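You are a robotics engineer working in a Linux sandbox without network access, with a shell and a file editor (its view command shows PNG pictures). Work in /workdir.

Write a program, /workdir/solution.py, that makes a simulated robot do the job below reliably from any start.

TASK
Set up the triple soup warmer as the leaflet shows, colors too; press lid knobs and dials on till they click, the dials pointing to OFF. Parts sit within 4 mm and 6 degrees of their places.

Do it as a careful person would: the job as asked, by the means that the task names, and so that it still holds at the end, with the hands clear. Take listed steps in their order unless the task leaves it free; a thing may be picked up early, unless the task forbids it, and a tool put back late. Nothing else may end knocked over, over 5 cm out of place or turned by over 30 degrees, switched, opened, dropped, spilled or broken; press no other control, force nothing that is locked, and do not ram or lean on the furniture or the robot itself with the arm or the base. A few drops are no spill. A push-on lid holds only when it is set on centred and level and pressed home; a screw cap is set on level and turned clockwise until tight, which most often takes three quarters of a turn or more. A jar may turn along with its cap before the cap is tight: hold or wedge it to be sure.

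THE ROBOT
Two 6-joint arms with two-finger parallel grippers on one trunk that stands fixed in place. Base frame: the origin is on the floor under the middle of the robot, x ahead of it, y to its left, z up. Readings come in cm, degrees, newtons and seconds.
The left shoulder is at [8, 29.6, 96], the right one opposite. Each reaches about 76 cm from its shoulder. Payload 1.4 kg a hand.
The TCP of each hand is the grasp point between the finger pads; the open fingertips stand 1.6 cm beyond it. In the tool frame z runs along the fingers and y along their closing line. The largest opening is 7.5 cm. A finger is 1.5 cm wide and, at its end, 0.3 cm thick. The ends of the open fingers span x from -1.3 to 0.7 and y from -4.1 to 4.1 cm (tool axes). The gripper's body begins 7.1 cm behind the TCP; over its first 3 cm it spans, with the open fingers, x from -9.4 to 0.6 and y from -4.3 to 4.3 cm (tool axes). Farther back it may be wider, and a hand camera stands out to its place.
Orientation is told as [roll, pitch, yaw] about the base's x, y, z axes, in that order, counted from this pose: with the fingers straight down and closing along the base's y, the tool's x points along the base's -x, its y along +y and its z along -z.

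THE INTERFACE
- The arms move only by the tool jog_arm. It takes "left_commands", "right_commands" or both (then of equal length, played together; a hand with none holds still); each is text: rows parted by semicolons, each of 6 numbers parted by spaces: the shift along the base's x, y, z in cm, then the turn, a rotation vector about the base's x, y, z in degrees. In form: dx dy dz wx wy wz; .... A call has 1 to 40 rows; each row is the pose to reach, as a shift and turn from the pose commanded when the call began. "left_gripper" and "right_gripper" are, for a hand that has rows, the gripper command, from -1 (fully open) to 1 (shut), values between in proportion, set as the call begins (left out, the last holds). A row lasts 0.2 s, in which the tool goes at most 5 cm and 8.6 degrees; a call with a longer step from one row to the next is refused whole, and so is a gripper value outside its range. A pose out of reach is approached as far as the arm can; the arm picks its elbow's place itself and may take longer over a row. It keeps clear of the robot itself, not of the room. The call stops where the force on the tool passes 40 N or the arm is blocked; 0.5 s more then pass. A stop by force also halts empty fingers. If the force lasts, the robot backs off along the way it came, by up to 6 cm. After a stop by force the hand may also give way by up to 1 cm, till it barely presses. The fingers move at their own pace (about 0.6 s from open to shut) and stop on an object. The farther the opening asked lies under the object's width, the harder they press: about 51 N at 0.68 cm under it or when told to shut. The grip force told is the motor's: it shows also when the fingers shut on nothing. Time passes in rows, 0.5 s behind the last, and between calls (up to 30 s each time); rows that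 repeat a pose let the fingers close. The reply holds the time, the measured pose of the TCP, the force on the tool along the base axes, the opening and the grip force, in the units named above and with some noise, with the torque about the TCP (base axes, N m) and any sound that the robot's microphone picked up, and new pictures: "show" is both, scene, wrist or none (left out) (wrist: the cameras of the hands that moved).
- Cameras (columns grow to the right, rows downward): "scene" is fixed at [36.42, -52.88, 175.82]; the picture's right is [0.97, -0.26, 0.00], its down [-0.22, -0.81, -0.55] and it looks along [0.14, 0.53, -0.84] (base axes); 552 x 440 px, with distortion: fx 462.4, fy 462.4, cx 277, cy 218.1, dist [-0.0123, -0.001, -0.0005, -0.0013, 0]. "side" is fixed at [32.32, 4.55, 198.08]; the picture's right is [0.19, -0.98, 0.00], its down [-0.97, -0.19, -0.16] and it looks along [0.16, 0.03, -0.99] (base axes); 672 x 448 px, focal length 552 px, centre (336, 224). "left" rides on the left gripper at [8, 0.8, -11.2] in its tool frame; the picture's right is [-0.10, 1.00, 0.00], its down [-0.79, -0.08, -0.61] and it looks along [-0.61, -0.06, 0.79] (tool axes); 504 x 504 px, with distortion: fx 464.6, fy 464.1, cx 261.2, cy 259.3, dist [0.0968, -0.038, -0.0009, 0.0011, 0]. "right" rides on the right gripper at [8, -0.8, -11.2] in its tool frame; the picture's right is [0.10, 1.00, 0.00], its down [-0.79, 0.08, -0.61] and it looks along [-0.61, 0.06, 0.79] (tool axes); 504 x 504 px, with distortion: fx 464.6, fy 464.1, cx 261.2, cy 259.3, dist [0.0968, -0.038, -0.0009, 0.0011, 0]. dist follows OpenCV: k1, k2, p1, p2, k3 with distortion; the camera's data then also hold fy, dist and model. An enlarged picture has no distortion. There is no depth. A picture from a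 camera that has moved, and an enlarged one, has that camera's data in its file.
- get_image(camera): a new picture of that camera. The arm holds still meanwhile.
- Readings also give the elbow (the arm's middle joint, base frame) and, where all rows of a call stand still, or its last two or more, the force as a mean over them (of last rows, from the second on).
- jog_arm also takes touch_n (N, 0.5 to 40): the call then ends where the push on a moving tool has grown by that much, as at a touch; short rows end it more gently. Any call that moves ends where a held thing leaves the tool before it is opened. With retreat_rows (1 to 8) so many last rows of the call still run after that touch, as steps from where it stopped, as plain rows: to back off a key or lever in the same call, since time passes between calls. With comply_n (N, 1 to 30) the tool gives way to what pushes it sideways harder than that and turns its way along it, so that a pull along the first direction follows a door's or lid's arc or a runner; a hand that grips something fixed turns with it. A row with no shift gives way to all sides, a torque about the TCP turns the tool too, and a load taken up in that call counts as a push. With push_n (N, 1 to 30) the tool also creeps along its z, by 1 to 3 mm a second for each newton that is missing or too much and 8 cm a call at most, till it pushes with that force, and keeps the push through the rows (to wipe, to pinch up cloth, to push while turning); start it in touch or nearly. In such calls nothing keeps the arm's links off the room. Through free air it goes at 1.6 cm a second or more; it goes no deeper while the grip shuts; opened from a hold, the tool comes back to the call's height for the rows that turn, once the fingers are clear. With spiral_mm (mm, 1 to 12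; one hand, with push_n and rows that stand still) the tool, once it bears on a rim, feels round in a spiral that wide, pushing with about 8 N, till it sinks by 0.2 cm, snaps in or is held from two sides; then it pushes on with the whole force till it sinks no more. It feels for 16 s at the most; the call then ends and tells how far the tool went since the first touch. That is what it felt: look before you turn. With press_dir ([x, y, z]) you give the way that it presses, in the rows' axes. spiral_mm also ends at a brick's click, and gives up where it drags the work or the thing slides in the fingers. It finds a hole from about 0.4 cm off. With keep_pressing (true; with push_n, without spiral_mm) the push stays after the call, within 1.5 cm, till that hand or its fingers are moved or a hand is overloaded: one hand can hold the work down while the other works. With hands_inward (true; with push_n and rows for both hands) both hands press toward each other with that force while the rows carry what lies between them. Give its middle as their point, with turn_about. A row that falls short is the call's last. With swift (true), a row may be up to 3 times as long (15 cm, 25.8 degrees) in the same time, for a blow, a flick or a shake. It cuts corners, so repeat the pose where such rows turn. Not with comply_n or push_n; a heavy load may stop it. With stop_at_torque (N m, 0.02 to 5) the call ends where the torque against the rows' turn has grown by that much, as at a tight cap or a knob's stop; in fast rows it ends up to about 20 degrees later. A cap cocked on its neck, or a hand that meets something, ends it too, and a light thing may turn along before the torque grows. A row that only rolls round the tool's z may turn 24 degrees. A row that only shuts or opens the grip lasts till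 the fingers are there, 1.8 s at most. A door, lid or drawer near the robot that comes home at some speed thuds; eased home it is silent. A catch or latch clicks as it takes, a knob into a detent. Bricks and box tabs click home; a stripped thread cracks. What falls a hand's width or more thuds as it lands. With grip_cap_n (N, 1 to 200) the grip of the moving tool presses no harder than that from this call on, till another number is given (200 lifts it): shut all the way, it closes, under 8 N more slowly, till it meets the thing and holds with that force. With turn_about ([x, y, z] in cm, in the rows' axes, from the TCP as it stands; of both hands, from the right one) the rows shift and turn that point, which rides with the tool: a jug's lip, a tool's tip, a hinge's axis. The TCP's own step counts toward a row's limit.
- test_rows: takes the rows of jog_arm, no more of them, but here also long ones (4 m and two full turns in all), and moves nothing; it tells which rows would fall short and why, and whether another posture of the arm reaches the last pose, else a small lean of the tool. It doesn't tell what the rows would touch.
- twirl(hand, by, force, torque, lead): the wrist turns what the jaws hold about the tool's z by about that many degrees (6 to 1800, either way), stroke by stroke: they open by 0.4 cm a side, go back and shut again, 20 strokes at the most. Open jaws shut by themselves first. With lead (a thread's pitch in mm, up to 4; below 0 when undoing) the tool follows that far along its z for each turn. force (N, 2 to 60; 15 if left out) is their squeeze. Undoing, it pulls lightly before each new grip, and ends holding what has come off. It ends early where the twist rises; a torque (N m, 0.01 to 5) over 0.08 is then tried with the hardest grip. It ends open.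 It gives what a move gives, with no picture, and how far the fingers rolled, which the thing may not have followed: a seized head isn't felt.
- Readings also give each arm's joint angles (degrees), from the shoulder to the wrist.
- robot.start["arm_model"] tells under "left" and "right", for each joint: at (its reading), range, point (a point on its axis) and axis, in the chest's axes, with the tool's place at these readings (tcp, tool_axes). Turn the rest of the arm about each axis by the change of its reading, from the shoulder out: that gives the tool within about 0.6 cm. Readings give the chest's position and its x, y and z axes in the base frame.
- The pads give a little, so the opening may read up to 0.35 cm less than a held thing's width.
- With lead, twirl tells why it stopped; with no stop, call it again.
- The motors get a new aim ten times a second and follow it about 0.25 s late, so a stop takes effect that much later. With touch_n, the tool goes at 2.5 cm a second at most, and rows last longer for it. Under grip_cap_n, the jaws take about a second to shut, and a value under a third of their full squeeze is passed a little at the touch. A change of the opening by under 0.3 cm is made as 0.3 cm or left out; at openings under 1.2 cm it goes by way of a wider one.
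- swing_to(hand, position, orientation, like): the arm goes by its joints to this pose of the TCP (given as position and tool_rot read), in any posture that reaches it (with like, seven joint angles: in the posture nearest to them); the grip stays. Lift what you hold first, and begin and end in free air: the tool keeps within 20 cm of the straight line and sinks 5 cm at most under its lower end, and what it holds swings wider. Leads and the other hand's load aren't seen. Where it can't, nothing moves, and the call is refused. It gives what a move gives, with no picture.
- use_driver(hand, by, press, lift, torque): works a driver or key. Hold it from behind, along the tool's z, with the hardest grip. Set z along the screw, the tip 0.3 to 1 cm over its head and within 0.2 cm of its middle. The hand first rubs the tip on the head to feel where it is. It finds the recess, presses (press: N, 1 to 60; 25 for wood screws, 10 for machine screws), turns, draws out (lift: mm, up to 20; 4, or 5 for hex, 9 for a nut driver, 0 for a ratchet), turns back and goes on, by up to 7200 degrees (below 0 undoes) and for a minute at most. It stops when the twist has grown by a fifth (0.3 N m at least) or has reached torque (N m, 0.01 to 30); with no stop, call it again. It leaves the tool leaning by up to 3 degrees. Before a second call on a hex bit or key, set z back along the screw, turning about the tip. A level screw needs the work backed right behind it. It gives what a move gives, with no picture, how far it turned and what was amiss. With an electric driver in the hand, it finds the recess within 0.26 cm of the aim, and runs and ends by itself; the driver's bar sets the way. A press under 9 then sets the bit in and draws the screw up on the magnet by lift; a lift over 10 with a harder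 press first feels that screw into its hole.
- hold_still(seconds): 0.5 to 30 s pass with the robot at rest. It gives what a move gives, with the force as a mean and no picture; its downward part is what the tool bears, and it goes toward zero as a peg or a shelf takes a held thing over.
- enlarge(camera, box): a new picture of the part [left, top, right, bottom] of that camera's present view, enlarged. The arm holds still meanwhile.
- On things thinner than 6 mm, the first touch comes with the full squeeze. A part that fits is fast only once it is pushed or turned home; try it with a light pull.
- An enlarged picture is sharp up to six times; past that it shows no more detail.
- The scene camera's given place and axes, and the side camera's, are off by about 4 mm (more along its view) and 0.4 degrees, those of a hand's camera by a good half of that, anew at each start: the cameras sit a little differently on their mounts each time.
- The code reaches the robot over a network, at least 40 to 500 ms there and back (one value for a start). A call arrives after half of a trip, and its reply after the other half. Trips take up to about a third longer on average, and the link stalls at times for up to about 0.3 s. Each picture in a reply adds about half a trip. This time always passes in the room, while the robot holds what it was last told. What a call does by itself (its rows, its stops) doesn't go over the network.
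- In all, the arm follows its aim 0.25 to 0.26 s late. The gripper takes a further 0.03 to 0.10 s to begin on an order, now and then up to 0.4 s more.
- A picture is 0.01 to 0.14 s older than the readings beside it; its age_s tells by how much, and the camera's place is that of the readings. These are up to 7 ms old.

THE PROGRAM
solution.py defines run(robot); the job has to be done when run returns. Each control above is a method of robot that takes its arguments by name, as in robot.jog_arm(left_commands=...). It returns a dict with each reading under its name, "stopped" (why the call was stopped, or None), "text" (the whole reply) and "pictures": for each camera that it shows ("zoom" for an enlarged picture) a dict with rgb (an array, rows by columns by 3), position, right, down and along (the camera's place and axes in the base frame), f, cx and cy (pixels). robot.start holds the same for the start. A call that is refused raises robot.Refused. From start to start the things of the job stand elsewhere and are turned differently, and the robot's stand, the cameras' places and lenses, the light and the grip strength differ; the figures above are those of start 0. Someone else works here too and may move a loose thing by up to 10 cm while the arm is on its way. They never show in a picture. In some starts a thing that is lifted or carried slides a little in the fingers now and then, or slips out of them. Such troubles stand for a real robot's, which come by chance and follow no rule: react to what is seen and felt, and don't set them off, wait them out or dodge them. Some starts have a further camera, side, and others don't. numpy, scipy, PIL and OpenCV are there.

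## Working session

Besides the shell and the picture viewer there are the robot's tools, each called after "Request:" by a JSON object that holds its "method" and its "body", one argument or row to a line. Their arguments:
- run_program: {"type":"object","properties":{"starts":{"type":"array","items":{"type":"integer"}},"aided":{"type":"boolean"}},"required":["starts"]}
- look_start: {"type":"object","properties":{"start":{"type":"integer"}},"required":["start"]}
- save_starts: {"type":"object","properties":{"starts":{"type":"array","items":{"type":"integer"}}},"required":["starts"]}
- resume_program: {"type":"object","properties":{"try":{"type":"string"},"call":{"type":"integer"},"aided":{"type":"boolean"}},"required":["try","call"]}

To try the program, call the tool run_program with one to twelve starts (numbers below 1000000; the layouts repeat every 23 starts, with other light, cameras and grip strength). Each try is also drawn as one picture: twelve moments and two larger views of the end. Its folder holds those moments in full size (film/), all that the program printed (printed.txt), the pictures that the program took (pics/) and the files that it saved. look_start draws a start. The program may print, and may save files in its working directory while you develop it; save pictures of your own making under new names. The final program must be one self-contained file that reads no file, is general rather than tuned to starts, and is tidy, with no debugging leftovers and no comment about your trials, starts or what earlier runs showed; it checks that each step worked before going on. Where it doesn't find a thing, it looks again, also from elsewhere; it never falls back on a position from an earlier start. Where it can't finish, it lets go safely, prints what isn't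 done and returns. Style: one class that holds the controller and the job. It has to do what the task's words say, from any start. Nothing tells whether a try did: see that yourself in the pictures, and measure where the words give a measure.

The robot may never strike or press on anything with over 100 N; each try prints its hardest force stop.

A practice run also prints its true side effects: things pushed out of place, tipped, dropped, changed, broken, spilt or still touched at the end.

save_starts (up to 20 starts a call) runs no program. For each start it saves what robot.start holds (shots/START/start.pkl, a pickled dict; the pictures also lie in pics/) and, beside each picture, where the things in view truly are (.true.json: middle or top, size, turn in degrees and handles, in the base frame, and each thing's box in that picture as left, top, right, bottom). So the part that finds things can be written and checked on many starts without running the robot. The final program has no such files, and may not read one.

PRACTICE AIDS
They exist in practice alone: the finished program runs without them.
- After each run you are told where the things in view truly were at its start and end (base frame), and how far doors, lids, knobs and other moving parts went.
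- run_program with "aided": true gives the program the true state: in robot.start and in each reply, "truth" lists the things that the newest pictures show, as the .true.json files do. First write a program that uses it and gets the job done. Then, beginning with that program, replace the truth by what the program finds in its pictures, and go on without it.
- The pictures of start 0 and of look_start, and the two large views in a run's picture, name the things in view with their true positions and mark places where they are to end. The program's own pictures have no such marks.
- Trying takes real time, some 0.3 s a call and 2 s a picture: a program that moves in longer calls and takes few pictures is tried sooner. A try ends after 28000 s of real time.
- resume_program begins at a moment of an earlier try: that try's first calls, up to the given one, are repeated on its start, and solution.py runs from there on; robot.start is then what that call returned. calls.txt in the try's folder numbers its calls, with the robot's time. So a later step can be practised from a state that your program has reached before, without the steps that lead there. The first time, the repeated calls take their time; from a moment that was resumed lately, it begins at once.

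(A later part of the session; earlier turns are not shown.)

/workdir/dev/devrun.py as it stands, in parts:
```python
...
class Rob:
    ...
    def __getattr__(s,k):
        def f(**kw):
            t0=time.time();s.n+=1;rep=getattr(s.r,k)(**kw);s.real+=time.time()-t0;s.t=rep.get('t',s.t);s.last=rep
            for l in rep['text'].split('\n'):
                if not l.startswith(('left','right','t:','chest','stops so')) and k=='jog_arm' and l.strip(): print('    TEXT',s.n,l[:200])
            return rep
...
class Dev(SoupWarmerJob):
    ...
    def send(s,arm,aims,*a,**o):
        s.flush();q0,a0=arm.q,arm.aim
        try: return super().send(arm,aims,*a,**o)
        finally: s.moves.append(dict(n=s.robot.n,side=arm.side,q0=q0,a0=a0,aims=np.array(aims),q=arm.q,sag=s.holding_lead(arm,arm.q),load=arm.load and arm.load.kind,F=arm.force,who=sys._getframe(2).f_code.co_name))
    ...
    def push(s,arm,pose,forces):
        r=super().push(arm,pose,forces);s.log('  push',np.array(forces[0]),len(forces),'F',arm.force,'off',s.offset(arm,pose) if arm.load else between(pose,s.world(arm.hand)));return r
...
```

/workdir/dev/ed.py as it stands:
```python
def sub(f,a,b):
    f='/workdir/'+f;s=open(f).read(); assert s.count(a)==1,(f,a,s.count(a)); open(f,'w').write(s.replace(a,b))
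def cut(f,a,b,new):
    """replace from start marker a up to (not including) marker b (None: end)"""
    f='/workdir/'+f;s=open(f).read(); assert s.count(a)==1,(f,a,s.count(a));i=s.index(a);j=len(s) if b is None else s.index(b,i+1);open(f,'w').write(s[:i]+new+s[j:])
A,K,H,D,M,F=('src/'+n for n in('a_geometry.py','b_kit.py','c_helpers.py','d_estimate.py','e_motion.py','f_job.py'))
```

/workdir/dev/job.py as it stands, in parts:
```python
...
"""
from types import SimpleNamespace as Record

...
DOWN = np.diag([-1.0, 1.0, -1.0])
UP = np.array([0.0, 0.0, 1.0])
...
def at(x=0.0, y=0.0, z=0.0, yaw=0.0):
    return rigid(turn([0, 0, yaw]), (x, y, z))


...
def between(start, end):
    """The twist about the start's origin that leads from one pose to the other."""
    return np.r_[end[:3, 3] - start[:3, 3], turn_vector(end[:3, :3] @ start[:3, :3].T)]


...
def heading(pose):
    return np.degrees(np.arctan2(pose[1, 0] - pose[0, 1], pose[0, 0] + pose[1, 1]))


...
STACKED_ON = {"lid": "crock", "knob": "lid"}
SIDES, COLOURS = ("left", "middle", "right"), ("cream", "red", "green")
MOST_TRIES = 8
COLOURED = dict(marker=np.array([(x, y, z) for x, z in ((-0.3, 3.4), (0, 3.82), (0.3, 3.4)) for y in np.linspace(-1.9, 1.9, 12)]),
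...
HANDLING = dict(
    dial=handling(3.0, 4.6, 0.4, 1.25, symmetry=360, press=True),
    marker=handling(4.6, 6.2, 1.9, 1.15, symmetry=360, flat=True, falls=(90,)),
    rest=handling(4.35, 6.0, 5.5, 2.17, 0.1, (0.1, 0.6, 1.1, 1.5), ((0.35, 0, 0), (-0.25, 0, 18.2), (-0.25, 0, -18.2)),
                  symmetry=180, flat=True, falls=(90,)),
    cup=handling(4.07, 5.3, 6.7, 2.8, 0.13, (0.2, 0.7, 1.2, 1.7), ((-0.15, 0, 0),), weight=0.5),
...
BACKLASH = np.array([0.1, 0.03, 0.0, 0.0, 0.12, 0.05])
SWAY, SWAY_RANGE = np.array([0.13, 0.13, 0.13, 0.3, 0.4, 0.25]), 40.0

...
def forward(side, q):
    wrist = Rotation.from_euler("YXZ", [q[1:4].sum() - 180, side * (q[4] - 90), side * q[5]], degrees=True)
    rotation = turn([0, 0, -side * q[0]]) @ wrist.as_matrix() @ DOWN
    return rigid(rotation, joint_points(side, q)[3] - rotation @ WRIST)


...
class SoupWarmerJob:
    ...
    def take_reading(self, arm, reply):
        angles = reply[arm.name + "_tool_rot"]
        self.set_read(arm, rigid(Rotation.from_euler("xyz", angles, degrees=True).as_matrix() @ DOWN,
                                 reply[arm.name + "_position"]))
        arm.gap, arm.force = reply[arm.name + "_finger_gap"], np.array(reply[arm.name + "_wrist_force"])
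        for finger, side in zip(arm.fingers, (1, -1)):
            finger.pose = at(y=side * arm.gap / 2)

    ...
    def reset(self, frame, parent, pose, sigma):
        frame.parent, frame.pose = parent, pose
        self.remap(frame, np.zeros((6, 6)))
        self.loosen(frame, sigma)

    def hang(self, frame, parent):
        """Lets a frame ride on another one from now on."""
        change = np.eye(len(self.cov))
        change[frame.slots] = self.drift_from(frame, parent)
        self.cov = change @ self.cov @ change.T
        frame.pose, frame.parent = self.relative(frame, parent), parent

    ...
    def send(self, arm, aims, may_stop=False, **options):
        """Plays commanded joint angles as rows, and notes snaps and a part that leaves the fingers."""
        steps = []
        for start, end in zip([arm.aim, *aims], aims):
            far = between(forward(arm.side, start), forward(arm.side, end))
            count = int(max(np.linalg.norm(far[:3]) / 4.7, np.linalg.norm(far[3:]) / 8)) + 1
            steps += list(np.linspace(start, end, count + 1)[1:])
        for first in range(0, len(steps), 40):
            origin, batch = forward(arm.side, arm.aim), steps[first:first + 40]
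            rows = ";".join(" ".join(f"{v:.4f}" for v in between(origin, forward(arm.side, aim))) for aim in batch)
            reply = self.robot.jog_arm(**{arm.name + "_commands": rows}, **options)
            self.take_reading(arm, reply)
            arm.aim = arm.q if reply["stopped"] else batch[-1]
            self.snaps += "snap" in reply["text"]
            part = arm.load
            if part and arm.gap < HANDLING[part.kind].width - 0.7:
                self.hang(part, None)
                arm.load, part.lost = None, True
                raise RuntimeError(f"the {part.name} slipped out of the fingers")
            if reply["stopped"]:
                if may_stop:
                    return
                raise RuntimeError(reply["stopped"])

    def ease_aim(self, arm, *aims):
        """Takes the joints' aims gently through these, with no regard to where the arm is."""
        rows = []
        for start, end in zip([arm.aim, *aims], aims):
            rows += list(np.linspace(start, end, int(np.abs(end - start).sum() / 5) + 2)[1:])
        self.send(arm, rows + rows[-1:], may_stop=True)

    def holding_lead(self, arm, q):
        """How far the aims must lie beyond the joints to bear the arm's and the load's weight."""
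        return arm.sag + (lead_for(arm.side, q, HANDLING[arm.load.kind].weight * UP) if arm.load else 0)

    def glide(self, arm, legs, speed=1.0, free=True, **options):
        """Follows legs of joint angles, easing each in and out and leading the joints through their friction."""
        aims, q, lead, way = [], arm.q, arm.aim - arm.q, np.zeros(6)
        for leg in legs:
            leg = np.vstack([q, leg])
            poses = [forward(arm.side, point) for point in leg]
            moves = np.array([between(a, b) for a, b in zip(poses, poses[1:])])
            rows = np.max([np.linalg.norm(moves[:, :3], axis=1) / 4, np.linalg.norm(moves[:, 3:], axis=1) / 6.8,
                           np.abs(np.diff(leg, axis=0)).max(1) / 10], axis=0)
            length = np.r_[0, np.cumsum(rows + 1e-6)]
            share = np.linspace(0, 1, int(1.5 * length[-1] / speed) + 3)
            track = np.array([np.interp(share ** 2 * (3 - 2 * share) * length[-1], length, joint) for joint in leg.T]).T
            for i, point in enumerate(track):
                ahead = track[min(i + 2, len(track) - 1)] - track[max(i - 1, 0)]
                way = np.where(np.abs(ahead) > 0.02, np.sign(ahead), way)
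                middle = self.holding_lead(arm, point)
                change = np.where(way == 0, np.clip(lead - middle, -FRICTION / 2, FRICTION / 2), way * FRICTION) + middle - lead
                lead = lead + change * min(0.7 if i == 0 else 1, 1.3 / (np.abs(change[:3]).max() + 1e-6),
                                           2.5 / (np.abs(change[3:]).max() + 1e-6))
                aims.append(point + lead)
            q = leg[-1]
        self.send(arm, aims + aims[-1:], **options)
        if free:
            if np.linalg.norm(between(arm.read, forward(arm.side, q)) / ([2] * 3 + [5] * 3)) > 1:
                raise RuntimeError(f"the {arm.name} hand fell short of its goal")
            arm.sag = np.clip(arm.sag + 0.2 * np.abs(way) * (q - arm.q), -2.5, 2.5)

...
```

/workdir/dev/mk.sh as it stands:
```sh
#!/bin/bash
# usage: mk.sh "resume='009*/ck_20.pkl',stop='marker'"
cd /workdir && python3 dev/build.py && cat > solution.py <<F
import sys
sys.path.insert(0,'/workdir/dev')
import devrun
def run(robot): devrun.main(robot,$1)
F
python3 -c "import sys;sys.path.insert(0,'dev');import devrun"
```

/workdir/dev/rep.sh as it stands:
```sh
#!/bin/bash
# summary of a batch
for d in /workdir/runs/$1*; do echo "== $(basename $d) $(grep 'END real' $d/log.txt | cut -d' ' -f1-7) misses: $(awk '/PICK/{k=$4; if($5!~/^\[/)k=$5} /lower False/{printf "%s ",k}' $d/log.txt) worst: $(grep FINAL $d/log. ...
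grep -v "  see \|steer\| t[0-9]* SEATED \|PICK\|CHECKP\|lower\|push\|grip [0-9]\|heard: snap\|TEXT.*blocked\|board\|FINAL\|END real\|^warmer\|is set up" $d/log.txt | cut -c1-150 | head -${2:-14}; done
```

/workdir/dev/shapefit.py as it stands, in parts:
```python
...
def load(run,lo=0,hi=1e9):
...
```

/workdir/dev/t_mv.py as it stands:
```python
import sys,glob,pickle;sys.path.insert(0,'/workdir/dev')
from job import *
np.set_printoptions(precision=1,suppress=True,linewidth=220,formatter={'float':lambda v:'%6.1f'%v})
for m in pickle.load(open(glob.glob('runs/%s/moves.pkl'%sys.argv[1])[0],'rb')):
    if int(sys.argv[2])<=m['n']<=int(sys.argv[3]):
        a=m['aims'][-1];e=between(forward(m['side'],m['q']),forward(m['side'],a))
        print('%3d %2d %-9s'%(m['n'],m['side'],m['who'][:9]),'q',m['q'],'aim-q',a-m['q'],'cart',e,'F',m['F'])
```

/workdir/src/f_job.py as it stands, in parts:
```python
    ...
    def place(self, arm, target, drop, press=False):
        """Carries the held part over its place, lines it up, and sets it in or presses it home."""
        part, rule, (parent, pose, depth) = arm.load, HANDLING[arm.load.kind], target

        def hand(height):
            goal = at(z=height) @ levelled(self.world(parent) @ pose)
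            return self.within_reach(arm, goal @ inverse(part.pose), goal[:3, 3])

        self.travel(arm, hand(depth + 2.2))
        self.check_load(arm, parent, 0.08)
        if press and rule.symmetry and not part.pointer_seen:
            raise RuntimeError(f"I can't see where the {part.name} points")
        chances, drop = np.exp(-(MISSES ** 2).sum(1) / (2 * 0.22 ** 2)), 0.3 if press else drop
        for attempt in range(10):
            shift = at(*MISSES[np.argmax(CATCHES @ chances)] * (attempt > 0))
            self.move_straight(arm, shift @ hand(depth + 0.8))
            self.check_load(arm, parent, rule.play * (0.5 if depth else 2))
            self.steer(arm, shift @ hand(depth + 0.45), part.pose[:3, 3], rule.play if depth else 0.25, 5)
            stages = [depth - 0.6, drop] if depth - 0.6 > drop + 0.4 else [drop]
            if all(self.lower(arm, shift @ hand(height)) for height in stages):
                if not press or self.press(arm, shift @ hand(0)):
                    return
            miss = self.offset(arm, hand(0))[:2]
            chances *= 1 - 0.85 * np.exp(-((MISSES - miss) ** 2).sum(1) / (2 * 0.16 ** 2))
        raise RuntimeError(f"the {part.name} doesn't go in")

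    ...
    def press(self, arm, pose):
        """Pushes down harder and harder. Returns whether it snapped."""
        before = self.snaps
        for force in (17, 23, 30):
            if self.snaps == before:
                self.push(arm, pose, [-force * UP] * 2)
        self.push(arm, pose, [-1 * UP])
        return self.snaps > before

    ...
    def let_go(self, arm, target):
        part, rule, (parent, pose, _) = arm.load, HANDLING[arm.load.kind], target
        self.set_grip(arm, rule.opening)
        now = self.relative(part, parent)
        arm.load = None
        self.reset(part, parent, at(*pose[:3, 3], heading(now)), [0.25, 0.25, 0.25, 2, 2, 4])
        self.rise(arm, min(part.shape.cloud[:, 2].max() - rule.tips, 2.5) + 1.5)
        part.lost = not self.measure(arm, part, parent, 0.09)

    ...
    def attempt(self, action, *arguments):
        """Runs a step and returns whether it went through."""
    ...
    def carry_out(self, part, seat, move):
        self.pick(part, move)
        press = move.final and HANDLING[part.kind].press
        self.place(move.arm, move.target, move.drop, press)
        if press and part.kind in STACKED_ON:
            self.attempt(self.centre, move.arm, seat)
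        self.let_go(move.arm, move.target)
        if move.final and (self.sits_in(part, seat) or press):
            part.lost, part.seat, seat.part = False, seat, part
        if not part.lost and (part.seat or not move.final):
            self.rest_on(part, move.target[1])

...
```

Request:
{"method": "run_program", "body": {
  "starts": [0]
}}

```text
start 0: the program ran to its end; ended at 40 s after 18 calls; force stops 0; side effects: none; picture: runs/024_start0/film.png
truly, at the start (base frame, cm): warmer base middle [64.3, 18.0, 77.6], turned -90.0 degrees; small cream crock middle [63.9, 49.6, 78.4], turned -88.0 degrees; small crock lid middle [63.7, -13.2, 76.8], turned -90.0 degrees; lid rest middle [46.1, 35.9, 78.9], turned -88.0 degrees; potato soup marker middle [47.0, 0.9, 76.7], turned -88.0 degrees; small red crock middle [49.1, 62.8, 78.4], turned -88.0 degrees; small crock lid middle [49.3, -26.8, 76.8], turned -90.0 degrees; lid rest middle [46.3, 28.9, 78.9], turned -88.0 degrees; chili soup marker middle [46.6, 14.9, 76.7], turned -88.0 degrees; small green crock middle [63.5, 63.2, 78.4], turned -88.0 degrees; small crock lid middle [63.7, -26.8, 76.8], turned -90.0 degrees; lid rest middle [46.5, 21.9, 78.9], turned -88.0 degrees; pea soup marker middle [46.8, 7.9, 76.7], turned -88.0 degrees; steel spoon cup middle [49.5, 49.3, 78.8], turned -88.0 degrees; black lid knob middle [52.0, -9.0, 76.0], turned -90.0 degrees; white heat dial middle [46.0, -9.0, 75.7], turned -65.0 degrees
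truly, at the end (base frame, cm): warmer base middle [64.3, 18.0, 77.6], turned -90.0 degrees; small cream crock middle [63.9, 49.6, 78.4], turned -88.0 degrees; small crock lid middle [63.7, -13.2, 76.8], turned -90.0 degrees; lid rest middle [46.1, 35.9, 78.9], turned -88.0 degrees; potato soup marker middle [47.0, 0.9, 76.7], turned -88.0 degrees; small red crock middle [49.1, 62.8, 78.4], turned -88.0 degrees; small crock lid middle [49.3, -26.8, 76.8], turned -90.0 degrees; lid rest middle [46.3, 28.9, 78.9], turned -88.0 degrees; chili soup marker middle [46.6, 14.9, 76.7], turned -88.0 degrees; small green crock middle [63.5, 63.2, 78.4], turned -88.0 degrees; small crock lid middle [63.7, -26.8, 76.8], turned -90.0 degrees; lid rest middle [46.5, 21.9, 78.9], turned -88.0 degrees; pea soup marker middle [46.8, 7.9, 76.7], turned -88.0 degrees; steel spoon cup middle [49.5, 49.3, 78.8], turned -88.0 degrees; black lid knob middle [52.0, -9.0, 76.0], turned -90.0 degrees; white heat dial middle [46.0, -9.0, 75.7], turned -65.0 degrees
9]
right_tool_rot: [-0.9, 1.0, -0.2]
right_wrist_force: [0.2, -0.4, 0.4]
right_torque: [0.0, -0.01, 0.0]
right_finger_gap: 7.5
right_grip_force: 0.2
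right_joint angles: [-25.9, 5.9, 0.0, 92.2, 82.4, 91.3, -25.7]
right_elbow: [10.21, -32.11, 122.31]
chest position: [-0.0, -0.0, 96.02]
chest axes: [[1.0, 0.0, 0.0], [0.0, 1.0, 0.0], [0.0, 0.0, 1.0]]
after swing q-aim [ 0.04 -0.13  0.8  -0.47  0.02  0.04]
dither [array([0.45, 0.88, 0.25, 0.65, 0.79, 0.58]), array([-0.35, -0.81, -0.41, -0.54, -0.79, -0.47])] mean [ 0.05  0.03 -0.08  0.05  0.    0.05]
16.5
t: 17.3
left_position: [45.61, 38.25, 99.67]
left_tool_rot: [-1.0, -23.4, 9.4]
left_wrist_force: [1.0, -0.4, 0.3]
left_torque: [-0.02, 0.0, 0.04]
left_finger_gap: 7.5
left_grip_force: 0.0
left_joint angles: [-12.4, 17.3, 0.0, 81.3, 58.1, 87.9, -2.7]
left_elbow: [15.6, 32.11, 121.21]
right_position: [28.06, -43.25, 100.79]
right_tool_rot: [-0.9, 1.0, -0.2]
right_wrist_force: [0.2, 0.2, 0.4]
right_torque: [-0.01, 0.05, 0.02]
right_finger_gap: 7.5
right_grip_force: 0.0
right_joint angles: [-25.9, 5.9, 0.0, 92.2, 82.4, 91.3, -25.7]
right_elbow: [10.21, -32.11, 122.31]
chest position: [-0.0, -0.0, 96.02]
chest axes: [[1.0, 0.0, 0.0], [0.0, 1.0, 0.0], [0.0, 0.0, 1.0]]
after swing q-aim [-0.04  0.26 -0.75  0.69 -0.1  -0.04]
dither [array([0.35, 0.96, 0.43, 0.77, 0.84, 0.57]), array([-0.28, -0.78,  0.03, -0.41, -0.74, -0.59])] mean [ 0.04  0.09  0.23  0.18  0.05 -0.01]
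dither [array([0.11, 1.55, 0.33, 0.92, 0.52, 0.43]), array([-0.13, -0.89, -0.49, -0.32, -0.56, -0.45])] mean [-0.01  0.33 -0.08  0.3  -0.02 -0.01]
34.8 [-25.1, 59.3, 0.0, 39.5, 9.8, 89.5, -0.4]
t: 35.6
left_position: [70.44, 60.14, 99.97]
left_tool_rot: [0.8, -71.2, 23.6]
left_wrist_force: [0.3, -0.4, 0.5]
left_torque: [-0.05, -0.03, 0.0]
left_finger_gap: 7.5
left_grip_force: 0.1
left_joint angles: [-25.2, 59.3, 0.0, 38.9, 10.6, 89.3, -0.5]
left_elbow: [28.4, 40.48, 109.5]
right_position: [28.06, -43.24, 100.79]
right_tool_rot: [-0.9, 1.0, -0.2]
right_wrist_force: [0.1, -0.1, 0.5]
right_torque: [0.0, -0.02, -0.01]
right_finger_gap: 7.5
right_grip_force: 0.0
right_joint angles: [-25.9, 5.9, 0.0, 92.2, 82.4, 91.3, -25.7]
right_elbow: [10.21, -32.11, 122.31]
chest position: [-0.0, -0.0, 96.02]
chest axes: [[1.0, 0.0, 0.0], [0.0, 1.0, 0.0], [0.0, 0.0, 1.0]]
after swing q-aim [-0.07  0.16 -0.46  0.8  -0.16 -0.07]
dither [array([0.11, 1.5 , 0.01, 0.59, 0.65, 0.37]), array([-0.26, -0.42, -0.62,  0.35, -0.9 , -0.46])] mean [-0.08  0.54 -0.31  0.47 -0.12 -0.04]
```

```bash
cd /workdir && python3 dev/t_blk.py | head -24; dev/rep.sh 023 10 | head -150
```

```text
BLOCKED 75
start21 383 rise   crock  row  6/ 6 dt 2.5   lead [  0.2  -3.5  -1.3  -4.2   0.1  -0.9] cart 6.7 9.2 q [ 59.2  57.9   5.9]
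start16 397 rise   crock  row  6/ 6 dt 2.7   lead [  0.2  -3.1  -2.3  -4.4   0.5  -0.8] cart 7.4 10.0 q [ 62.0  56.8  -0.4]
start21 382 rise   crock  row  5/ 5 dt 2.4   lead [  0.6  -4.7  -0.5  -7.2  -0.1   0.3] cart 8.8 12.4 q [ 62.0  59.1   1.7]
start16 396 rise   crock  row  5/ 5 dt 2.6   lead [  0.8  -3.6  -3.4  -4.4   0.5  -0.4] cart 9.0 11.4 q [ 64.4  58.4  -5.3]
start22 453 push   knob   row  7/ 7 dt 2.7 S lead [  0.1   6.0   4.6  10.2  -0.1   0.5] cart 12.3 20.8 q [ 49.1  63.0  28.3]
start10 469 push   knob   row  7/ 7 dt 2.6   lead [  0.2   6.5   3.7  11.7   0.3  -0.2] cart 12.7 21.9 q [ 45.7  69.8  22.7]
_start7 491 push   knob   row  7/ 7 dt 2.9 S lead [  0.1   6.2   4.5  10.8   0.2   0.1] cart 12.8 21.5 q [ 48.6  65.4  25.0]
_start9  79 push   dial   row  7/ 7 dt 2.8 S lead [ -0.1   7.2   3.2  10.2  -2.9  -0.2] cart 12.8 20.9 q [ 59.7  61.3  25.2]
_start9 476 push   knob   row  6/ 6 dt 2.6 S lead [  0.6   5.6   6.2   9.6   0.6   0.2] cart 12.8 21.4 q [ 48.5  66.2  27.3]
start13 469 push   knob   row  6/ 6 dt 2.4   lead [  0.2   5.8   5.8  10.1  -0.8   0.4] cart 12.9 21.6 q [ 50.6  63.1  28.9]
_start4 442 push   knob   row  8/ 8 dt 2.8 S lead [  0.3   6.0   5.4  10.3   0.2  -0.0] cart 12.9 21.6 q [ 47.7  67.7  24.8]
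start18 1975 push   knob   row  6/ 6 dt 2.5 S lead [  0.4   5.2   6.8  10.1   0.2  -0.2] cart 13.6 22.1 q [ 49.0  69.4  19.5]
_start4 470 push   knob   row  6/ 6 dt 2.4 S lead [ -0.2   6.7   4.3  12.7  -0.4  -0.1] cart 14.1 23.7 q [ 46.6  73.5  14.2]
start22  35 push   dial   row  4/ 4 dt 2.1 S lead [ -0.1   8.2   4.8  13.3  -0.5  -0.0] cart 15.1 26.3 q [ 42.8  91.5  10.9]
_start5 465 push   knob   row  8/ 8 dt 2.8 S lead [ -0.3   7.0   4.9  13.4  -0.1  -0.1] cart 15.7 25.3 q [ 55.4  60.2  15.8]
start19  80 push   dial   row  4/ 4 dt 2.0 S lead [ -0.1   9.2   4.9  12.3  -2.6  -0.4] cart 16.1 26.6 q [ 58.6  59.9  30.8]
start10 470 push   knob   row  9/ 9 dt 3.0 S lead [  0.0   8.3   6.0  15.7   0.4  -0.3] cart 17.1 30.0 q [ 46.4  69.0  23.1]
start18  61 push   dial   row 11/11 dt 3.0 S lead [ -0.2  10.3   6.6  20.4  -3.6  -0.1] cart 23.4 37.5 q [ 65.7  57.3   5.9]
free 70
start18 1367 push   rest   row 23/23 dt 5.5   lead [  0.6  -1.7   6.1  -1.0  -0.2  -0.1] cart 2.8 3.5 q [ 66.1  48.1  12.6]
start10  63 push   dial   row  6/ 6 dt 1.9   lead [ -0.3   5.1   3.2   6.0   0.4  -0.1] cart 8.6 14.3 q [ 46.3  84.2  22.4]
start11  35 push   dial   row  6/ 6 dt 1.7   lead [  0.1   5.4   3.4   7.3   0.2  -0.1] cart 9.5 16.1 q [ 40.4  97.3  12.6]
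start16  39 push   dial   row  6/ 6 dt 2.2   lead [  0.1   5.2   3.6   9.5   0.8   0.1] cart 10.5 18.4 q [ 34.7 106.9   2.1]
== 023_start10 538 t1076 END real 1697 cpu 252 misses: marker  worst: crock green 0.21
the lid isn't where it was
402 t812 MISHAP in carry_out
407 t822 LOCATE lid True [ 65.51 -12.95  75.  ] 3 [60.93 -21.68 74.79 | -0.0 0.0 0.1]
== 023_start11 512 t916 END real 1479 cpu 225 misses: rest  worst: lid green 0.23
== 023_start12 521 t1082 END real 1796 cpu 254 misses: dial dial marker  worst: lid cream 0.27
the right hand fell short of its goal
101 t229 MISHAP in carry_out
the knob isn't where it was
475 t1010 MISHAP in carry_out
479 t1018 LOCATE knob True [ 50.9  -18.88  75.  ] 2 [47.82 -28.06 74.62 | 0.4 -1.6 -0.8]
== 023_start13 545 t1076 END real 1855 cpu 242 misses: marker rest knob knob  worst: knob cream 0.35
== 023_start16 522 t1285 END real 1873 cpu 277 misses: marker marker  worst: crock cream 0.26
stopped in row 5 (left hand): the arm was blocked; the commanded pose is now the measured one
396 t850 MISHAP in carry_out
stopped in row 6 (left hand): the arm was blocked; the commanded pose is now the measured one
397 t853 MISHAP in <lambda>
the left hand fell short of its goal
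398 t856 MISHAP in <lambda>
the left hand fell short of its goal
401 t862 MISHAP in <lambda>
the left hand fell short of its goal
402 t867 MISHAP in search
== 023_start17 579 t1350 END real 2000 cpu 453 misses: dial dial marker marker marker rest  worst: cup cream 0.30
    TEXT 373 stopped in row 24 (left hand): the held thing left the tool; the commanded pose is now the measured one
the cream crock slipped out of the fingers
373 t762 MISHAP in carry_out
the left hand fell short of its goal
374 t764 MISHAP in <lambda>
379 t768 LOCATE cream crock False [64.49 31.68 75.  ] 4 [56.80 17.68 84.76 | 0.0 180.0 0.0]
381 t792 LOCATE cream crock False [64.49 31.68 75.  ] 4 [63.29 38.63 78.58 | -42.1 73.0 49.3]
386 t810 LOCATE cream crock False [72. 42. 75.] 4 [76.35 29.28 78.58 | 8.5 80.7 -9.9]
388 t828 LOCATE cream crock True [72. 42. 75.] 4 [64.44 40.37 77.69 | -40.5 38.8 74.1]
the cream crock isn't where it was
== 023_start18 2008 t4109 END real 7213 cpu 595 misses: marker marker marker marker marker marker marker marker marker marker marker marker marker marker marker marker marker marker marker marker marker marker marker marker marker marker marker marker marker marker marker marker marker marker marker marker marker marker marker marker marker marker marker marker marker marker marker marker marker marker marker marker marker marker marker marker marker marker marker marker marker marker marker marker marker marker marker marker marker marker marker marker marker marker marker marker marker marker marker marker marker marker marker marker marker marker marker marker marker marker rest rest rest knob  worst: crock red 0.20
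the right hand fell short of its goal
64 t153 MISHAP in carry_out
the right hand fell short of its goal
65 t155 MISHAP in <lambda>
the right hand fell short of its goal
66 t167 MISHAP in carry_out
    TEXT 76 heard: pop
the cream marker doesn't go in
224 t497 MISHAP in carry_out
the cream marker doesn't go in
== 023_start19 559 t1130 END real 1823 cpu 273 misses: marker marker marker marker rest  worst: crock cream 0.25
the lid isn't where it was
390 t782 MISHAP in carry_out
== 023_start20 528 t1088 END real 1752 cpu 240 misses: marker rest knob  worst: crock cream 0.25
== 023_start21 511 t1314 END real 1755 cpu 368 misses: rest rest  worst: crock red 0.23
the left hand fell short of its goal
39 t95 MISHAP in carry_out
the left hand fell short of its goal
40 t97 MISHAP in <lambda>
the left hand fell short of its goal
41 t113 MISHAP in carry_out
the left hand fell short of its goal
42 t115 MISHAP in <lambda>
the left hand fell short of its goal
43 t136 MISHAP in carry_out
== 023_start22 525 t1082 END real 1663 cpu 225 misses: marker marker  worst: knob green 0.29
the grip on the lid failed
391 t827 MISHAP in carry_out
== 023_start4 514 t996 END real 1711 cpu 240 misses: marker rest knob  worst: lid cream 0.33
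```

```bash
cd /workdir && python3 dev/t_mv.py 023_start16 386 402; grep -n "^39[0-9] \|^38[5-9] " runs/023_start16/log.txt | cut -c1-220; python3 dev/t_mv.py 023_start21 376 385; python3 dev/t_mv.py 023_start10 335 375 | grep rise
```

```text
386  1 rise      q [  -6.5   38.6   87.7    2.1   91.7    2.7] aim-q [   0.7   -1.6   -2.4    0.2    0.5    0.2] cart [   1.3   -0.5    3.2    0.5   -3.8   -0.2] F [   0.2    1.0   -0.5]
389  1 travel    q [ -28.1   62.9   57.1   -6.8   84.7   -3.9] aim-q [   0.7    0.5   -0.2   -2.0    0.7   -0.4] cart [   0.7   -0.3    0.3    1.4   -1.2   -0.2] F [  -0.4    0.2    0.9]
391  1 steer     q [ -28.1   63.0   56.9   -5.2   85.1   -4.1] aim-q [   0.7    0.5   -0.7   -1.1    1.3   -0.2] cart [   0.6   -0.2    0.4    1.2   -0.9    0.4] F [  -2.8   -1.3   -0.1]
392  1 move_stra q [ -27.9   65.2   58.0   -9.8   84.8   -4.2] aim-q [   0.8    0.3    0.8   -3.0    0.6   -0.4] cart [   0.6   -0.5    0.1    1.4   -1.4   -0.4] F [  -0.2    0.7    1.2]
394  1 steer     q [ -28.0   65.7   58.1   -8.4   84.8   -4.2] aim-q [   0.9    0.1   -0.5   -1.2    0.6   -0.4] cart [   0.8   -0.6    0.6    1.3   -1.2   -0.5] F [  -1.6   -0.1    0.2]
395  1 set_grip  q [ -28.1   65.7   58.1   -8.4   84.9   -4.4] aim-q [   1.0    0.1   -0.4   -1.1    0.6   -0.2] cart [   0.9   -0.7    0.6    1.1   -1.1   -0.6] F [  -1.7   -0.3   -0.3]
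396  1 rise      q [ -28.1   64.4   58.4   -5.3   84.9   -4.1] aim-q [   0.8   -3.6   -3.4   -4.4    0.5   -0.4] cart [   2.7    0.5    8.5    5.8   -9.9   -0.4] F [  -1.9   -1.6    2.0]
397  1 rise      q [ -27.6   62.0   56.8   -0.4   85.0   -3.2] aim-q [   0.2   -3.1   -2.3   -4.4    0.5   -0.8] cart [   1.9    1.0    7.1    5.5   -8.4   -0.0] F [  -0.7    0.4   -2.0]
398  1 travel    q [ -27.3   63.6   54.4   -7.7   85.1   -3.7] aim-q [  -0.2   -1.1    1.5   -2.5    0.1   -0.8] cart [  -0.0    0.4    1.0    1.7   -1.5    0.0] F [  -1.2    0.6   -2.6]
399  1 move_stra q [ -27.1   68.4   53.5  -16.5   84.9   -3.0] aim-q [   0.2   -1.1    1.4   -2.6    0.3   -0.1] cart [   0.2   -0.0    1.2    1.2   -2.0    0.1] F [   0.1    0.0   -2.4]
400  1 set_grip  q [ -27.0   68.5   53.2  -19.4   85.0   -3.1] aim-q [   0.1   -1.2    1.7    0.3    0.3    0.0] cart [  -0.3   -0.3   -0.0   -0.3    0.8    0.1] F [  -1.1   -0.1    0.2]
401  1 rise      q [ -26.8   66.5   46.5  -17.1   84.9   -3.3] aim-q [   0.4   -3.2    3.0    2.3    0.8    0.2] cart [  -0.7   -0.6    0.6   -1.0    1.8    0.4] F [   0.3   -0.6   -0.9]
402  1 travel    q [ -36.4   -5.9   93.8   65.0   52.9  -62.4] aim-q [   1.3   -2.0    4.2   -0.5    3.2    0.4] cart [  -1.2   -0.6   -1.6    1.1    3.2    0.4] F [   0.0    0.2    0.4]
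310:385 t827   grip 2.6 -> 2.6
311:387 t829   see left re45 wa96 cr92 | cream crock [0.08 13.69 1.64 | 0.2 -0.0 -27.2] sd[0.17 0.11 0.08]
312:388 t829   see side cr86 re55 di83 ma4! ma86 wa83 cr95 | cream crock [0.17 13.70 1.61 | 0.1 -0.1 -27.3] sd[0.05 0.05 0.05]
313:388 t829 SEATED cream crock [0.17 0.20 0.01 | 0.1 -0.1 -27.3]
314:388 t829 CHECKPOINT crock real 1331 cpu 132 11:44:46
315:388 t829 PICK green crock [66.74 66.35 74.79 | -0.1 0.1 -1.2] left cost 3.6 tilt 62 az 23->-29 drop 0.1 to [61.44  0.85 82.82] final
316:390 t838   see left cr86 | green crock [7.23 6.82 0.79 | -0.1 0.1 -0.3] sd[0.17 0.17 0.01]
317:391 t841   steer 1 [-0.38 -0.09 -1.01  0.36  0.56 -0.05] -> [-0.04  0.03 -0.52  0.78 -0.64 -0.13]
318:393 t843   see left cr87 | green crock [7.23 6.81 0.79 | -0.1 0.1 -0.3] sd[0.17 0.17 0.01]
319:394 t846   steer 1 [-0.44 -0.15 -1.14  0.1   0.32  0.11] -> [ 0.04  0.11  0.01  0.98 -1.36  0.12]
320:395 t847   grip 0 -> 1.2
323:396 t850 MISHAP in carry_out
326:397 t853 MISHAP in <lambda>
328:398 t856 MISHAP in <lambda>
377  1 steer     q [ -29.5   61.2   57.5    1.1   83.3   -4.2] aim-q [   0.6   -2.6    1.2   -2.8   -0.3    0.8] cart [   0.9   -0.4    3.0    1.3   -3.9   -0.5] F [   3.3    2.2   -0.6]
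378  1 move_stra q [ -29.8   63.1   60.0   -4.8   83.9   -3.6] aim-q [   0.4   -0.9    2.3   -4.0    0.7    1.1] cart [   0.4   -0.1    0.7    0.7   -2.5    0.7] F [  -0.4    0.0    0.2]
380  1 steer     q [ -29.5   63.0   59.9   -4.0   83.5   -3.7] aim-q [   0.7   -1.2    1.6   -2.4   -0.3    0.5] cart [   0.6   -0.7    1.0    0.5   -1.9   -0.7] F [   1.5    0.4    0.0]
381  1 set_grip  q [ -29.6   63.0   59.9   -3.6   83.3   -4.1] aim-q [   0.7   -1.2    1.6   -2.8   -0.1    0.8] cart [   0.7   -0.7    1.1    0.5   -2.4   -0.4] F [  -1.4   -0.9    0.7]
382  1 rise      q [ -29.6   62.0   59.1    1.7   83.3   -3.9] aim-q [   0.6   -4.7   -0.5   -7.2   -0.1    0.3] cart [   2.7    0.6    8.3    5.8  -10.9   -0.5] F [  -1.5   -1.4    1.6]
383  1 rise      q [ -29.5   59.2   57.9    5.9   83.2   -3.0] aim-q [   0.2   -3.5   -1.3   -4.2    0.1   -0.9] cart [   1.7    0.9    6.4    5.2   -7.5   -0.5] F [  -0.6    0.2   -1.8]
384  1 travel    q [ -29.4   59.7   58.4   -3.6   83.3   -3.3] aim-q [   0.0   -0.5    0.7   -2.1    0.8   -0.9] cart [   0.2    0.4    0.8    2.0   -1.2    0.4] F [  -1.5    0.0   -2.6]
385  1 move_stra q [ -29.4   63.2   60.3  -13.8   83.0   -2.4] aim-q [   0.0   -1.1    1.2   -2.5    0.0   -0.2] cart [   0.2    0.1    1.2    1.3   -2.0   -0.1] F [  -0.1    0.3   -1.8]
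340  1 rise      q [ -30.2   59.9   60.4    4.9   83.2   -2.1] aim-q [   0.4   -2.6   -3.0   -3.3   -0.2    0.0] cart [   2.4    0.7    6.3    4.3   -7.8   -0.6] F [   1.7    0.3   -5.5]
354  1 rise      q [  27.7   48.3   76.8   -5.4   86.3    0.8] aim-q [  -0.3   -1.2   -2.0    0.4   -0.5   -0.9] cart [   0.9   -0.2    2.7   -0.9   -2.8   -0.6] F [  -0.3    0.8   -1.6]
364 -1 rise      q [  -3.1   52.3   86.0   -7.3   63.9  -20.7] aim-q [   0.3   -1.8    0.2   -1.8    0.1    0.3] cart [   0.9    0.2    2.1   -0.0   -3.3   -0.0] F [   1.2    0.5   -2.9]
373 -1 rise      q [  29.6   63.7   41.1   20.6   88.7   -1.3] aim-q [   0.1   -1.6    0.8   -0.9   -0.1   -0.1] cart [   0.1    0.2    1.5    0.8   -1.5    0.2] F [   2.8    0.3   -0.6]
```

```bash
cd /workdir && cat > dev/t_blk2.py <<'E'
import sys,glob,pickle,re;sys.path.insert(0,'/workdir/dev')
from job import *
np.set_printoptions(precision=1,suppress=True,linewidth=220,formatter={'float':lambda v:'%5.1f'%v})
rows=[]
for d in sorted(glob.glob('runs/02[23]*')):
    txt=open(d+('/log.txt' if '023' in d else '/printed.txt')).read()
    blk={int(a):int(b) for a,b in re.findall(r'TEXT (\d+) stopped in row (\d+) .*blocked',txt)}
    for m in pickle.load(open(d+'/moves.pkl','rb')):
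        n=m['n'];f=lambda q:forward(m['side'],q);N=lambda a,b:(np.linalg.norm(between(f(a),f(b))[:3]),np.linalg.norm(between(f(a),f(b))[3:]))
        a=m['aims'][-1];lead=N(m['q'],a)
        if lead[0]>5.6 and lead[0]<14: rows.append((m['who']=='push',lead[0],'%s %3d %-7s %-6s %s rows %2d asked %.1f %.1f gone %.1f %.1f lead %.1f %.1f lead0 %.1f F %s'%(d[-7:],n,m['who'][:7],m['load'],'BLK' if n in blk else '   ',len(m['aims']),*N(m['a0'],a),*N(m['q0'],m['q']),*lead,N(m['q0'],m['a0'])[0],m['F'])))
r=sorted(rows);a=[x for x in r if not x[0]];b=[x for x in r if x[0]]
for x in a[-32:]+b[-34:]: print(x[2])
E
python3 dev/t_blk2.py
```

```text
start22 309 rise    crock      rows  5 asked 7.0 6.3 gone 1.3 1.0 lead 5.8 7.9 lead0 0.7 F [  0.6  -0.1  -4.8]
start10 318 rise    crock      rows  5 asked 6.7 6.3 gone 1.2 1.1 lead 5.8 7.7 lead0 0.6 F [ -0.2   0.5  -4.4]
start17 396 rise    crock      rows  5 asked 8.0 7.1 gone 1.1 1.1 lead 5.8 7.2 lead0 1.3 F [  0.1   0.1  -3.6]
start21 337 travel  crock      rows 44 asked 50.6 53.7 gone 49.2 53.8 lead 5.8 9.4 lead0 5.6 F [  3.8  -1.1  -2.5]
start16 358 steer   crock      rows  4 asked 0.1 0.1 gone 0.3 0.4 lead 5.8 8.2 lead0 6.1 F [  1.5   0.3  -4.2]
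_start5 304 rise    crock      rows  5 asked 7.8 7.5 gone 0.9 1.3 lead 5.8 7.4 lead0 1.3 F [  1.1   0.4  -5.3]
_start8 279 rise    crock      rows  5 asked 7.4 6.8 gone 0.7 1.6 lead 5.8 7.2 lead0 1.2 F [  0.7  -0.1  -4.8]
start13 324 rise    crock      rows  5 asked 8.0 7.8 gone 0.9 1.4 lead 5.9 7.7 lead0 1.5 F [  0.0   1.0  -3.6]
start16 361 move_st crock      rows  5 asked 4.7 7.1 gone 0.8 1.3 lead 5.9 8.2 lead0 2.0 F [  4.3  -0.1  -3.8]
_start3 309 rise    crock      rows  5 asked 6.6 6.0 gone 1.0 0.9 lead 5.9 7.8 lead0 0.5 F [  1.1   0.0  -5.2]
start12 326 rise    crock      rows  5 asked 7.9 7.6 gone 1.0 1.2 lead 5.9 7.6 lead0 1.2 F [  0.3   0.1  -4.9]
start17 371 rise    crock      rows  5 asked 6.7 6.3 gone 1.4 0.7 lead 5.9 8.2 lead0 1.1 F [ -2.5  -1.5  -3.9]
start19 351 rise    crock      rows  5 asked 8.1 7.7 gone 1.0 1.2 lead 6.0 7.5 lead0 1.3 F [ -0.3  -0.2  -5.3]
_start4 318 rise    crock      rows  5 asked 8.2 7.6 gone 1.3 0.7 lead 6.0 7.8 lead0 1.0 F [  2.0   1.0  -5.0]
start16 357 steer   crock      rows  4 asked 2.6 3.5 gone 0.3 0.7 lead 6.1 8.6 lead0 3.9 F [ -2.8   0.5  -5.3]
_start9 357 rise    crock      rows  5 asked 8.3 7.9 gone 0.9 1.4 lead 6.2 8.0 lead0 1.5 F [  0.3   0.6  -4.6]
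_start7 350 rise    crock      rows  5 asked 7.4 7.0 gone 1.0 1.2 lead 6.4 8.5 lead0 0.8 F [ -0.2  -0.5  -4.7]
_start6 388 steer   crock      rows  4 asked 1.7 1.7 gone 0.2 0.5 lead 6.5 9.9 lead0 5.0 F [  1.4  -1.4  -3.5]
start11 327 rise    crock      rows  5 asked 8.2 7.7 gone 0.6 1.5 lead 6.5 8.4 lead0 1.3 F [ -0.3  -0.1  -4.6]
_start6 377 rise    crock      rows  5 asked 7.3 6.3 gone 0.8 1.6 lead 6.7 9.2 lead0 0.6 F [  0.8  -0.3  -3.8]
start21 383 rise    crock  BLK rows  6 asked 9.4 8.8 gone 2.8 0.9 lead 6.7 9.2 lead0 0.0 F [ -0.6   0.2  -1.8]
start10 340 rise    crock      rows  5 asked 7.7 6.9 gone 1.1 1.4 lead 6.7 8.9 lead0 0.9 F [  1.7   0.3  -5.5]
start22 331 rise    crock      rows  5 asked 7.8 7.4 gone 0.9 1.1 lead 6.8 8.6 lead0 0.5 F [  0.5   0.1  -3.6]
_start3 358 rise    crock      rows  5 asked 8.0 7.0 gone 0.9 1.4 lead 7.0 9.2 lead0 0.5 F [  1.2  -0.7  -3.8]
_start7 372 rise    crock      rows  5 asked 8.2 7.7 gone 1.0 1.6 lead 7.1 9.6 lead0 0.7 F [  0.6   0.5  -5.0]
start16 374 rise    crock      rows  5 asked 7.1 6.6 gone 1.0 1.2 lead 7.2 9.3 lead0 1.2 F [  0.0   0.1  -4.4]
start16 397 rise    crock  BLK rows  6 asked 9.7 9.0 gone 2.5 1.2 lead 7.4 10.0 lead0 0.0 F [ -0.7   0.4  -2.0]
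start21 357 rise    crock      rows  5 asked 7.3 6.5 gone 1.1 1.3 lead 7.5 10.1 lead0 1.3 F [  0.0  -0.9  -5.2]
start17 373 travel  None       rows 31 asked 23.4 26.1 gone 28.4 25.4 lead 7.7 2.6 lead0 5.9 F [  2.6   0.7   0.7]
start21 382 rise    crock  BLK rows  5 asked 7.5 6.7 gone 0.9 3.5 lead 8.8 12.4 lead0 1.5 F [ -1.5  -1.4   1.6]
start16 396 rise    crock  BLK rows  5 asked 8.2 7.7 gone 0.7 2.3 lead 9.0 11.4 lead0 1.3 F [ -1.9  -1.6   2.0]
start18 1637 steer   cup        rows  6 asked 6.6 8.9 gone 4.8 7.6 lead 10.2 15.0 lead0 1.6 F [ -1.8   2.1   6.3]
_start5 416 push    knob       rows  6 asked 10.1 16.9 gone 0.6 0.8 lead 11.9 19.9 lead0 2.5 F [ -1.9  -0.9  16.2]
start11  82 push    dial       rows  6 asked 10.0 16.1 gone 1.0 1.2 lead 11.9 19.3 lead0 2.7 F [  1.2   1.1  15.4]
_start4  80 push    dial       rows  6 asked 10.0 15.9 gone 0.7 1.2 lead 12.1 19.2 lead0 2.7 F [ -1.3  -0.6  15.4]
_start8  58 push    dial       rows  4 asked 3.4 5.8 gone 0.5 0.7 lead 12.2 19.9 lead0 9.3 F [  0.4  -0.3  20.9]
_start4  36 push    dial       rows  4 asked 3.4 6.1 gone 0.5 0.4 lead 12.3 21.3 lead0 9.4 F [ -0.4  -0.7  21.6]
start22 453 push    knob   BLK rows  7 asked 12.8 22.0 gone 0.5 0.4 lead 12.3 20.8 lead0 0.6 F [ -1.6  -1.0  -0.8]
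_start5  38 push    dial       rows  4 asked 3.4 5.9 gone 0.5 0.6 lead 12.4 20.8 lead0 9.5 F [ -1.7   0.1  22.1]
start12  56 push    dial       rows  4 asked 3.4 6.0 gone 0.3 0.3 lead 12.4 21.1 lead0 9.3 F [  0.8  -0.6  19.9]
start11  36 push    dial       rows  4 asked 3.5 6.2 gone 0.5 0.4 lead 12.4 21.9 lead0 9.5 F [  0.3  -0.7  21.9]
start16  72 push    dial       rows  4 asked 3.6 6.5 gone 0.5 0.7 lead 12.5 24.3 lead0 9.3 F [ -2.3   0.2  24.3]
start18  38 push    dial       rows  4 asked 3.5 6.1 gone 0.5 0.7 lead 12.6 21.5 lead0 9.7 F [ -2.0   0.4  22.4]
start12  34 push    dial       rows  4 asked 3.5 6.2 gone 0.4 0.4 lead 12.6 22.1 lead0 9.5 F [  1.0   0.0  20.0]
start10 469 push    knob   BLK rows  7 asked 13.0 22.5 gone 0.3 0.6 lead 12.7 21.9 lead0 0.7 F [ -0.9  -0.8   0.0]
_start7 491 push    knob   BLK rows  7 asked 13.0 22.4 gone 0.5 0.1 lead 12.8 21.5 lead0 0.6 F [ -0.4   0.0  -0.2]
_start9  79 push    dial   BLK rows  7 asked 12.1 20.0 gone 0.3 0.3 lead 12.8 20.9 lead0 1.0 F [  0.0   0.4   3.5]
_start9 476 push    knob   BLK rows  6 asked 10.1 16.9 gone 0.4 0.9 lead 12.8 21.4 lead0 2.6 F [  1.1  -1.3   0.1]
start13 469 push    knob   BLK rows  6 asked 10.0 16.7 gone 0.4 1.0 lead 12.9 21.6 lead0 2.6 F [  1.7   0.5  -0.6]
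_start4 442 push    knob   BLK rows  8 asked 14.4 23.9 gone 0.2 0.2 lead 12.9 21.6 lead0 1.5 F [ -0.7   0.7   1.4]
_start8  37 push    dial       rows  4 asked 3.6 6.5 gone 0.5 0.4 lead 12.9 22.8 lead0 9.9 F [  0.1  -0.1  20.7]
start11 440 push    knob   BLK rows  7 asked 12.4 21.3 gone 0.4 0.3 lead 13.0 21.5 lead0 1.0 F [ -0.5   0.3  -0.9]
_start8 409 push    knob   BLK rows  7 asked 12.6 21.7 gone 0.3 0.5 lead 13.1 22.7 lead0 0.9 F [ -0.8  -0.4  -0.3]
start19 486 push    knob   BLK rows  6 asked 10.5 17.8 gone 0.3 0.7 lead 13.2 22.6 lead0 2.5 F [ -1.0  -0.5  -0.1]
start12 439 push    knob   BLK rows  6 asked 10.5 17.8 gone 0.2 0.8 lead 13.3 22.5 lead0 2.6 F [ -0.7  -0.1  -0.2]
_start3 515 push    knob   BLK rows  6 asked 11.4 18.9 gone 0.3 0.6 lead 13.4 22.6 lead0 1.9 F [ -0.3  -0.2  -1.4]
start20 453 push    knob   BLK rows  8 asked 15.3 25.0 gone 0.4 0.1 lead 13.5 22.1 lead0 1.5 F [  0.7  -0.7  -0.4]
start10 497 push    knob   BLK rows  6 asked 11.6 19.4 gone 0.4 1.1 lead 13.6 22.6 lead0 1.6 F [  0.0   0.2  -0.5]
_start6 547 push    knob   BLK rows  7 asked 11.7 19.5 gone 0.3 0.8 lead 13.6 22.5 lead0 1.7 F [ -1.3  -0.6  -0.7]
start18 1975 push    knob   BLK rows  6 asked 11.1 18.4 gone 0.2 0.7 lead 13.6 22.1 lead0 2.5 F [  0.7   0.6   0.0]
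start17 524 push    knob   BLK rows  7 asked 12.8 22.2 gone 0.4 0.9 lead 13.7 23.8 lead0 1.1 F [ -0.4   0.6  -1.1]
start13 499 push    knob   BLK rows  8 asked 14.5 23.9 gone 0.3 0.1 lead 13.7 22.4 lead0 0.9 F [  0.4   1.1   1.2]
_start7 511 push    knob   BLK rows  8 asked 13.9 23.9 gone 0.4 0.2 lead 13.7 23.0 lead0 0.6 F [ -0.2   0.6  -0.4]
_start5 438 push    knob   BLK rows  6 asked 10.7 17.8 gone 0.3 1.0 lead 13.7 23.4 lead0 2.9 F [  0.6  -0.2   0.0]
start11 467 push    knob   BLK rows  8 asked 13.9 23.7 gone 0.3 0.3 lead 13.9 23.0 lead0 0.7 F [  0.7   0.3  -1.4]
start12 467 push    knob   BLK rows  6 asked 11.5 19.3 gone 0.5 1.2 lead 13.9 23.5 lead0 2.0 F [  0.6   0.5   0.1]
```

```bash
cd /workdir/dev && python3 - <<'E'
from ed import *
cut(M,"            reply = self.robot.jog_arm(","    def ease_aim",'''            reply = self.robot.jog_arm(**{arm.name + "_commands": rows}, **options)
            self.take_reading(arm, reply)
            self.snaps += "snap" in reply["text"]
            arm.aim, part = batch[-1], arm.load
            slipped = part and arm.gap < HANDLING[part.kind].width - 0.7
            if slipped:
                self.hang(part, None)
                arm.load, part.lost = None, True
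            if reply["stopped"]:
                self.aim_afresh(arm, reply[arm.name + "_joint angles"])
            if slipped:
                raise RuntimeError(f"the {part.name} slipped out of the fingers")
            if reply["stopped"]:
                if may_stop:
                    return
                raise RuntimeError(reply["stopped"])

    def aim_afresh(self, arm, posture):
        """A stop leaves the commanded pose unknown, so this sets one that holds the arm where it is."""
        arm.aim, aim = arm.q, arm.q + self.holding_lead(arm, arm.q)
        pose = forward(arm.side, aim)
        angles = Rotation.from_matrix(pose[:3, :3] @ DOWN).as_euler("xyz", degrees=True)
        with suppress(self.robot.Refused):
            reply = self.robot.swing_to(hand=arm.name, position=pose[:3, 3].tolist(), orientation=angles.tolist(), like=posture)
            self.take_reading(arm, reply)
            arm.aim = arm.q if reply["stopped"] else aim

''')
sub(A,"from types import","from contextlib import suppress\nfrom types import")
sub(M,"""        self.send(arm, aims + aims[-1:], **options)
        if free:""","""        aims.append(aims[-1])
        if np.linalg.norm(between(forward(arm.side, q), forward(arm.side, aims[-1]))[:3]) > MOST_LEAD:
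            aims += [aims[-1]] * 2 + [q + 0.75 * middle + 0.25 * lead]
        self.send(arm, aims, **options)
        if free:""")
sub(M,"(q - arm.q), -2.5, 2.5)","(q - arm.q), -1, 1)")
sub(H,"SWAY, SWAY_RANGE =","MOST_LEAD = 4.8  # a call that ends with the tool farther than this from its aim may count as blocked\nSWAY, SWAY_RANGE =")
sub(F,"""                self.push(arm, pose, [-force * UP] * 2)
        self.push(arm, pose, [-1 * UP])
""","""                self.push(arm, pose, [-force * UP] * 5 + [-1 * UP])
""")
sub(F,"""        arm.load = None
        self.reset(part, parent, at(*pose[:3, 3], heading(now))""","""        arm.load, arm.sag = None, np.zeros(6)
        self.reset(part, parent, at(*pose[:3, 3], heading(now))""")
sub(F,"""        if press and part.kind in STACKED_ON:
            self.attempt(self.centre, move.arm, seat)
        self.let_go(move.arm, move.target)
""","""        if press:
            part.seat, seat.part = seat, part
            if part.kind in STACKED_ON:
                self.attempt(self.centre, move.arm, seat)
        self.let_go(move.arm, move.target)
""")
sub(F,"for attempt in range(10):","for attempt in range(7):")
sub(K,"MOST_TRIES = 8","MOST_TRIES = 6")
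sub('dev/devrun.py',"            t0=time.time();s.n+=1;","            if s.t>1750: raise SystemError('too long')\n            t0=time.time();s.n+=1;")
sub('dev/devrun.py',"and k=='jog_arm' and","and k in('jog_arm','swing_to') and")
E
grep -n "def recover" -A8 ../src/f_job.py; cd ..; dev/mk.sh ""
```

```text
364:    def recover(self, move):
365-        """After a mishap: puts back what the hand still holds, and gets it clear."""
366-        arm = move.arm
367-        for step in (lambda: self.rise(arm, 3),
368-                     lambda: arm.load and (self.place(arm, move.source, 0.1), self.let_go(arm, move.source)),
369-                     lambda: arm.load and (self.set_down(arm), self.rise(arm, 4))):
370-            self.attempt(step)
371-
372-    # ------------------------------------------------------------ the job
```

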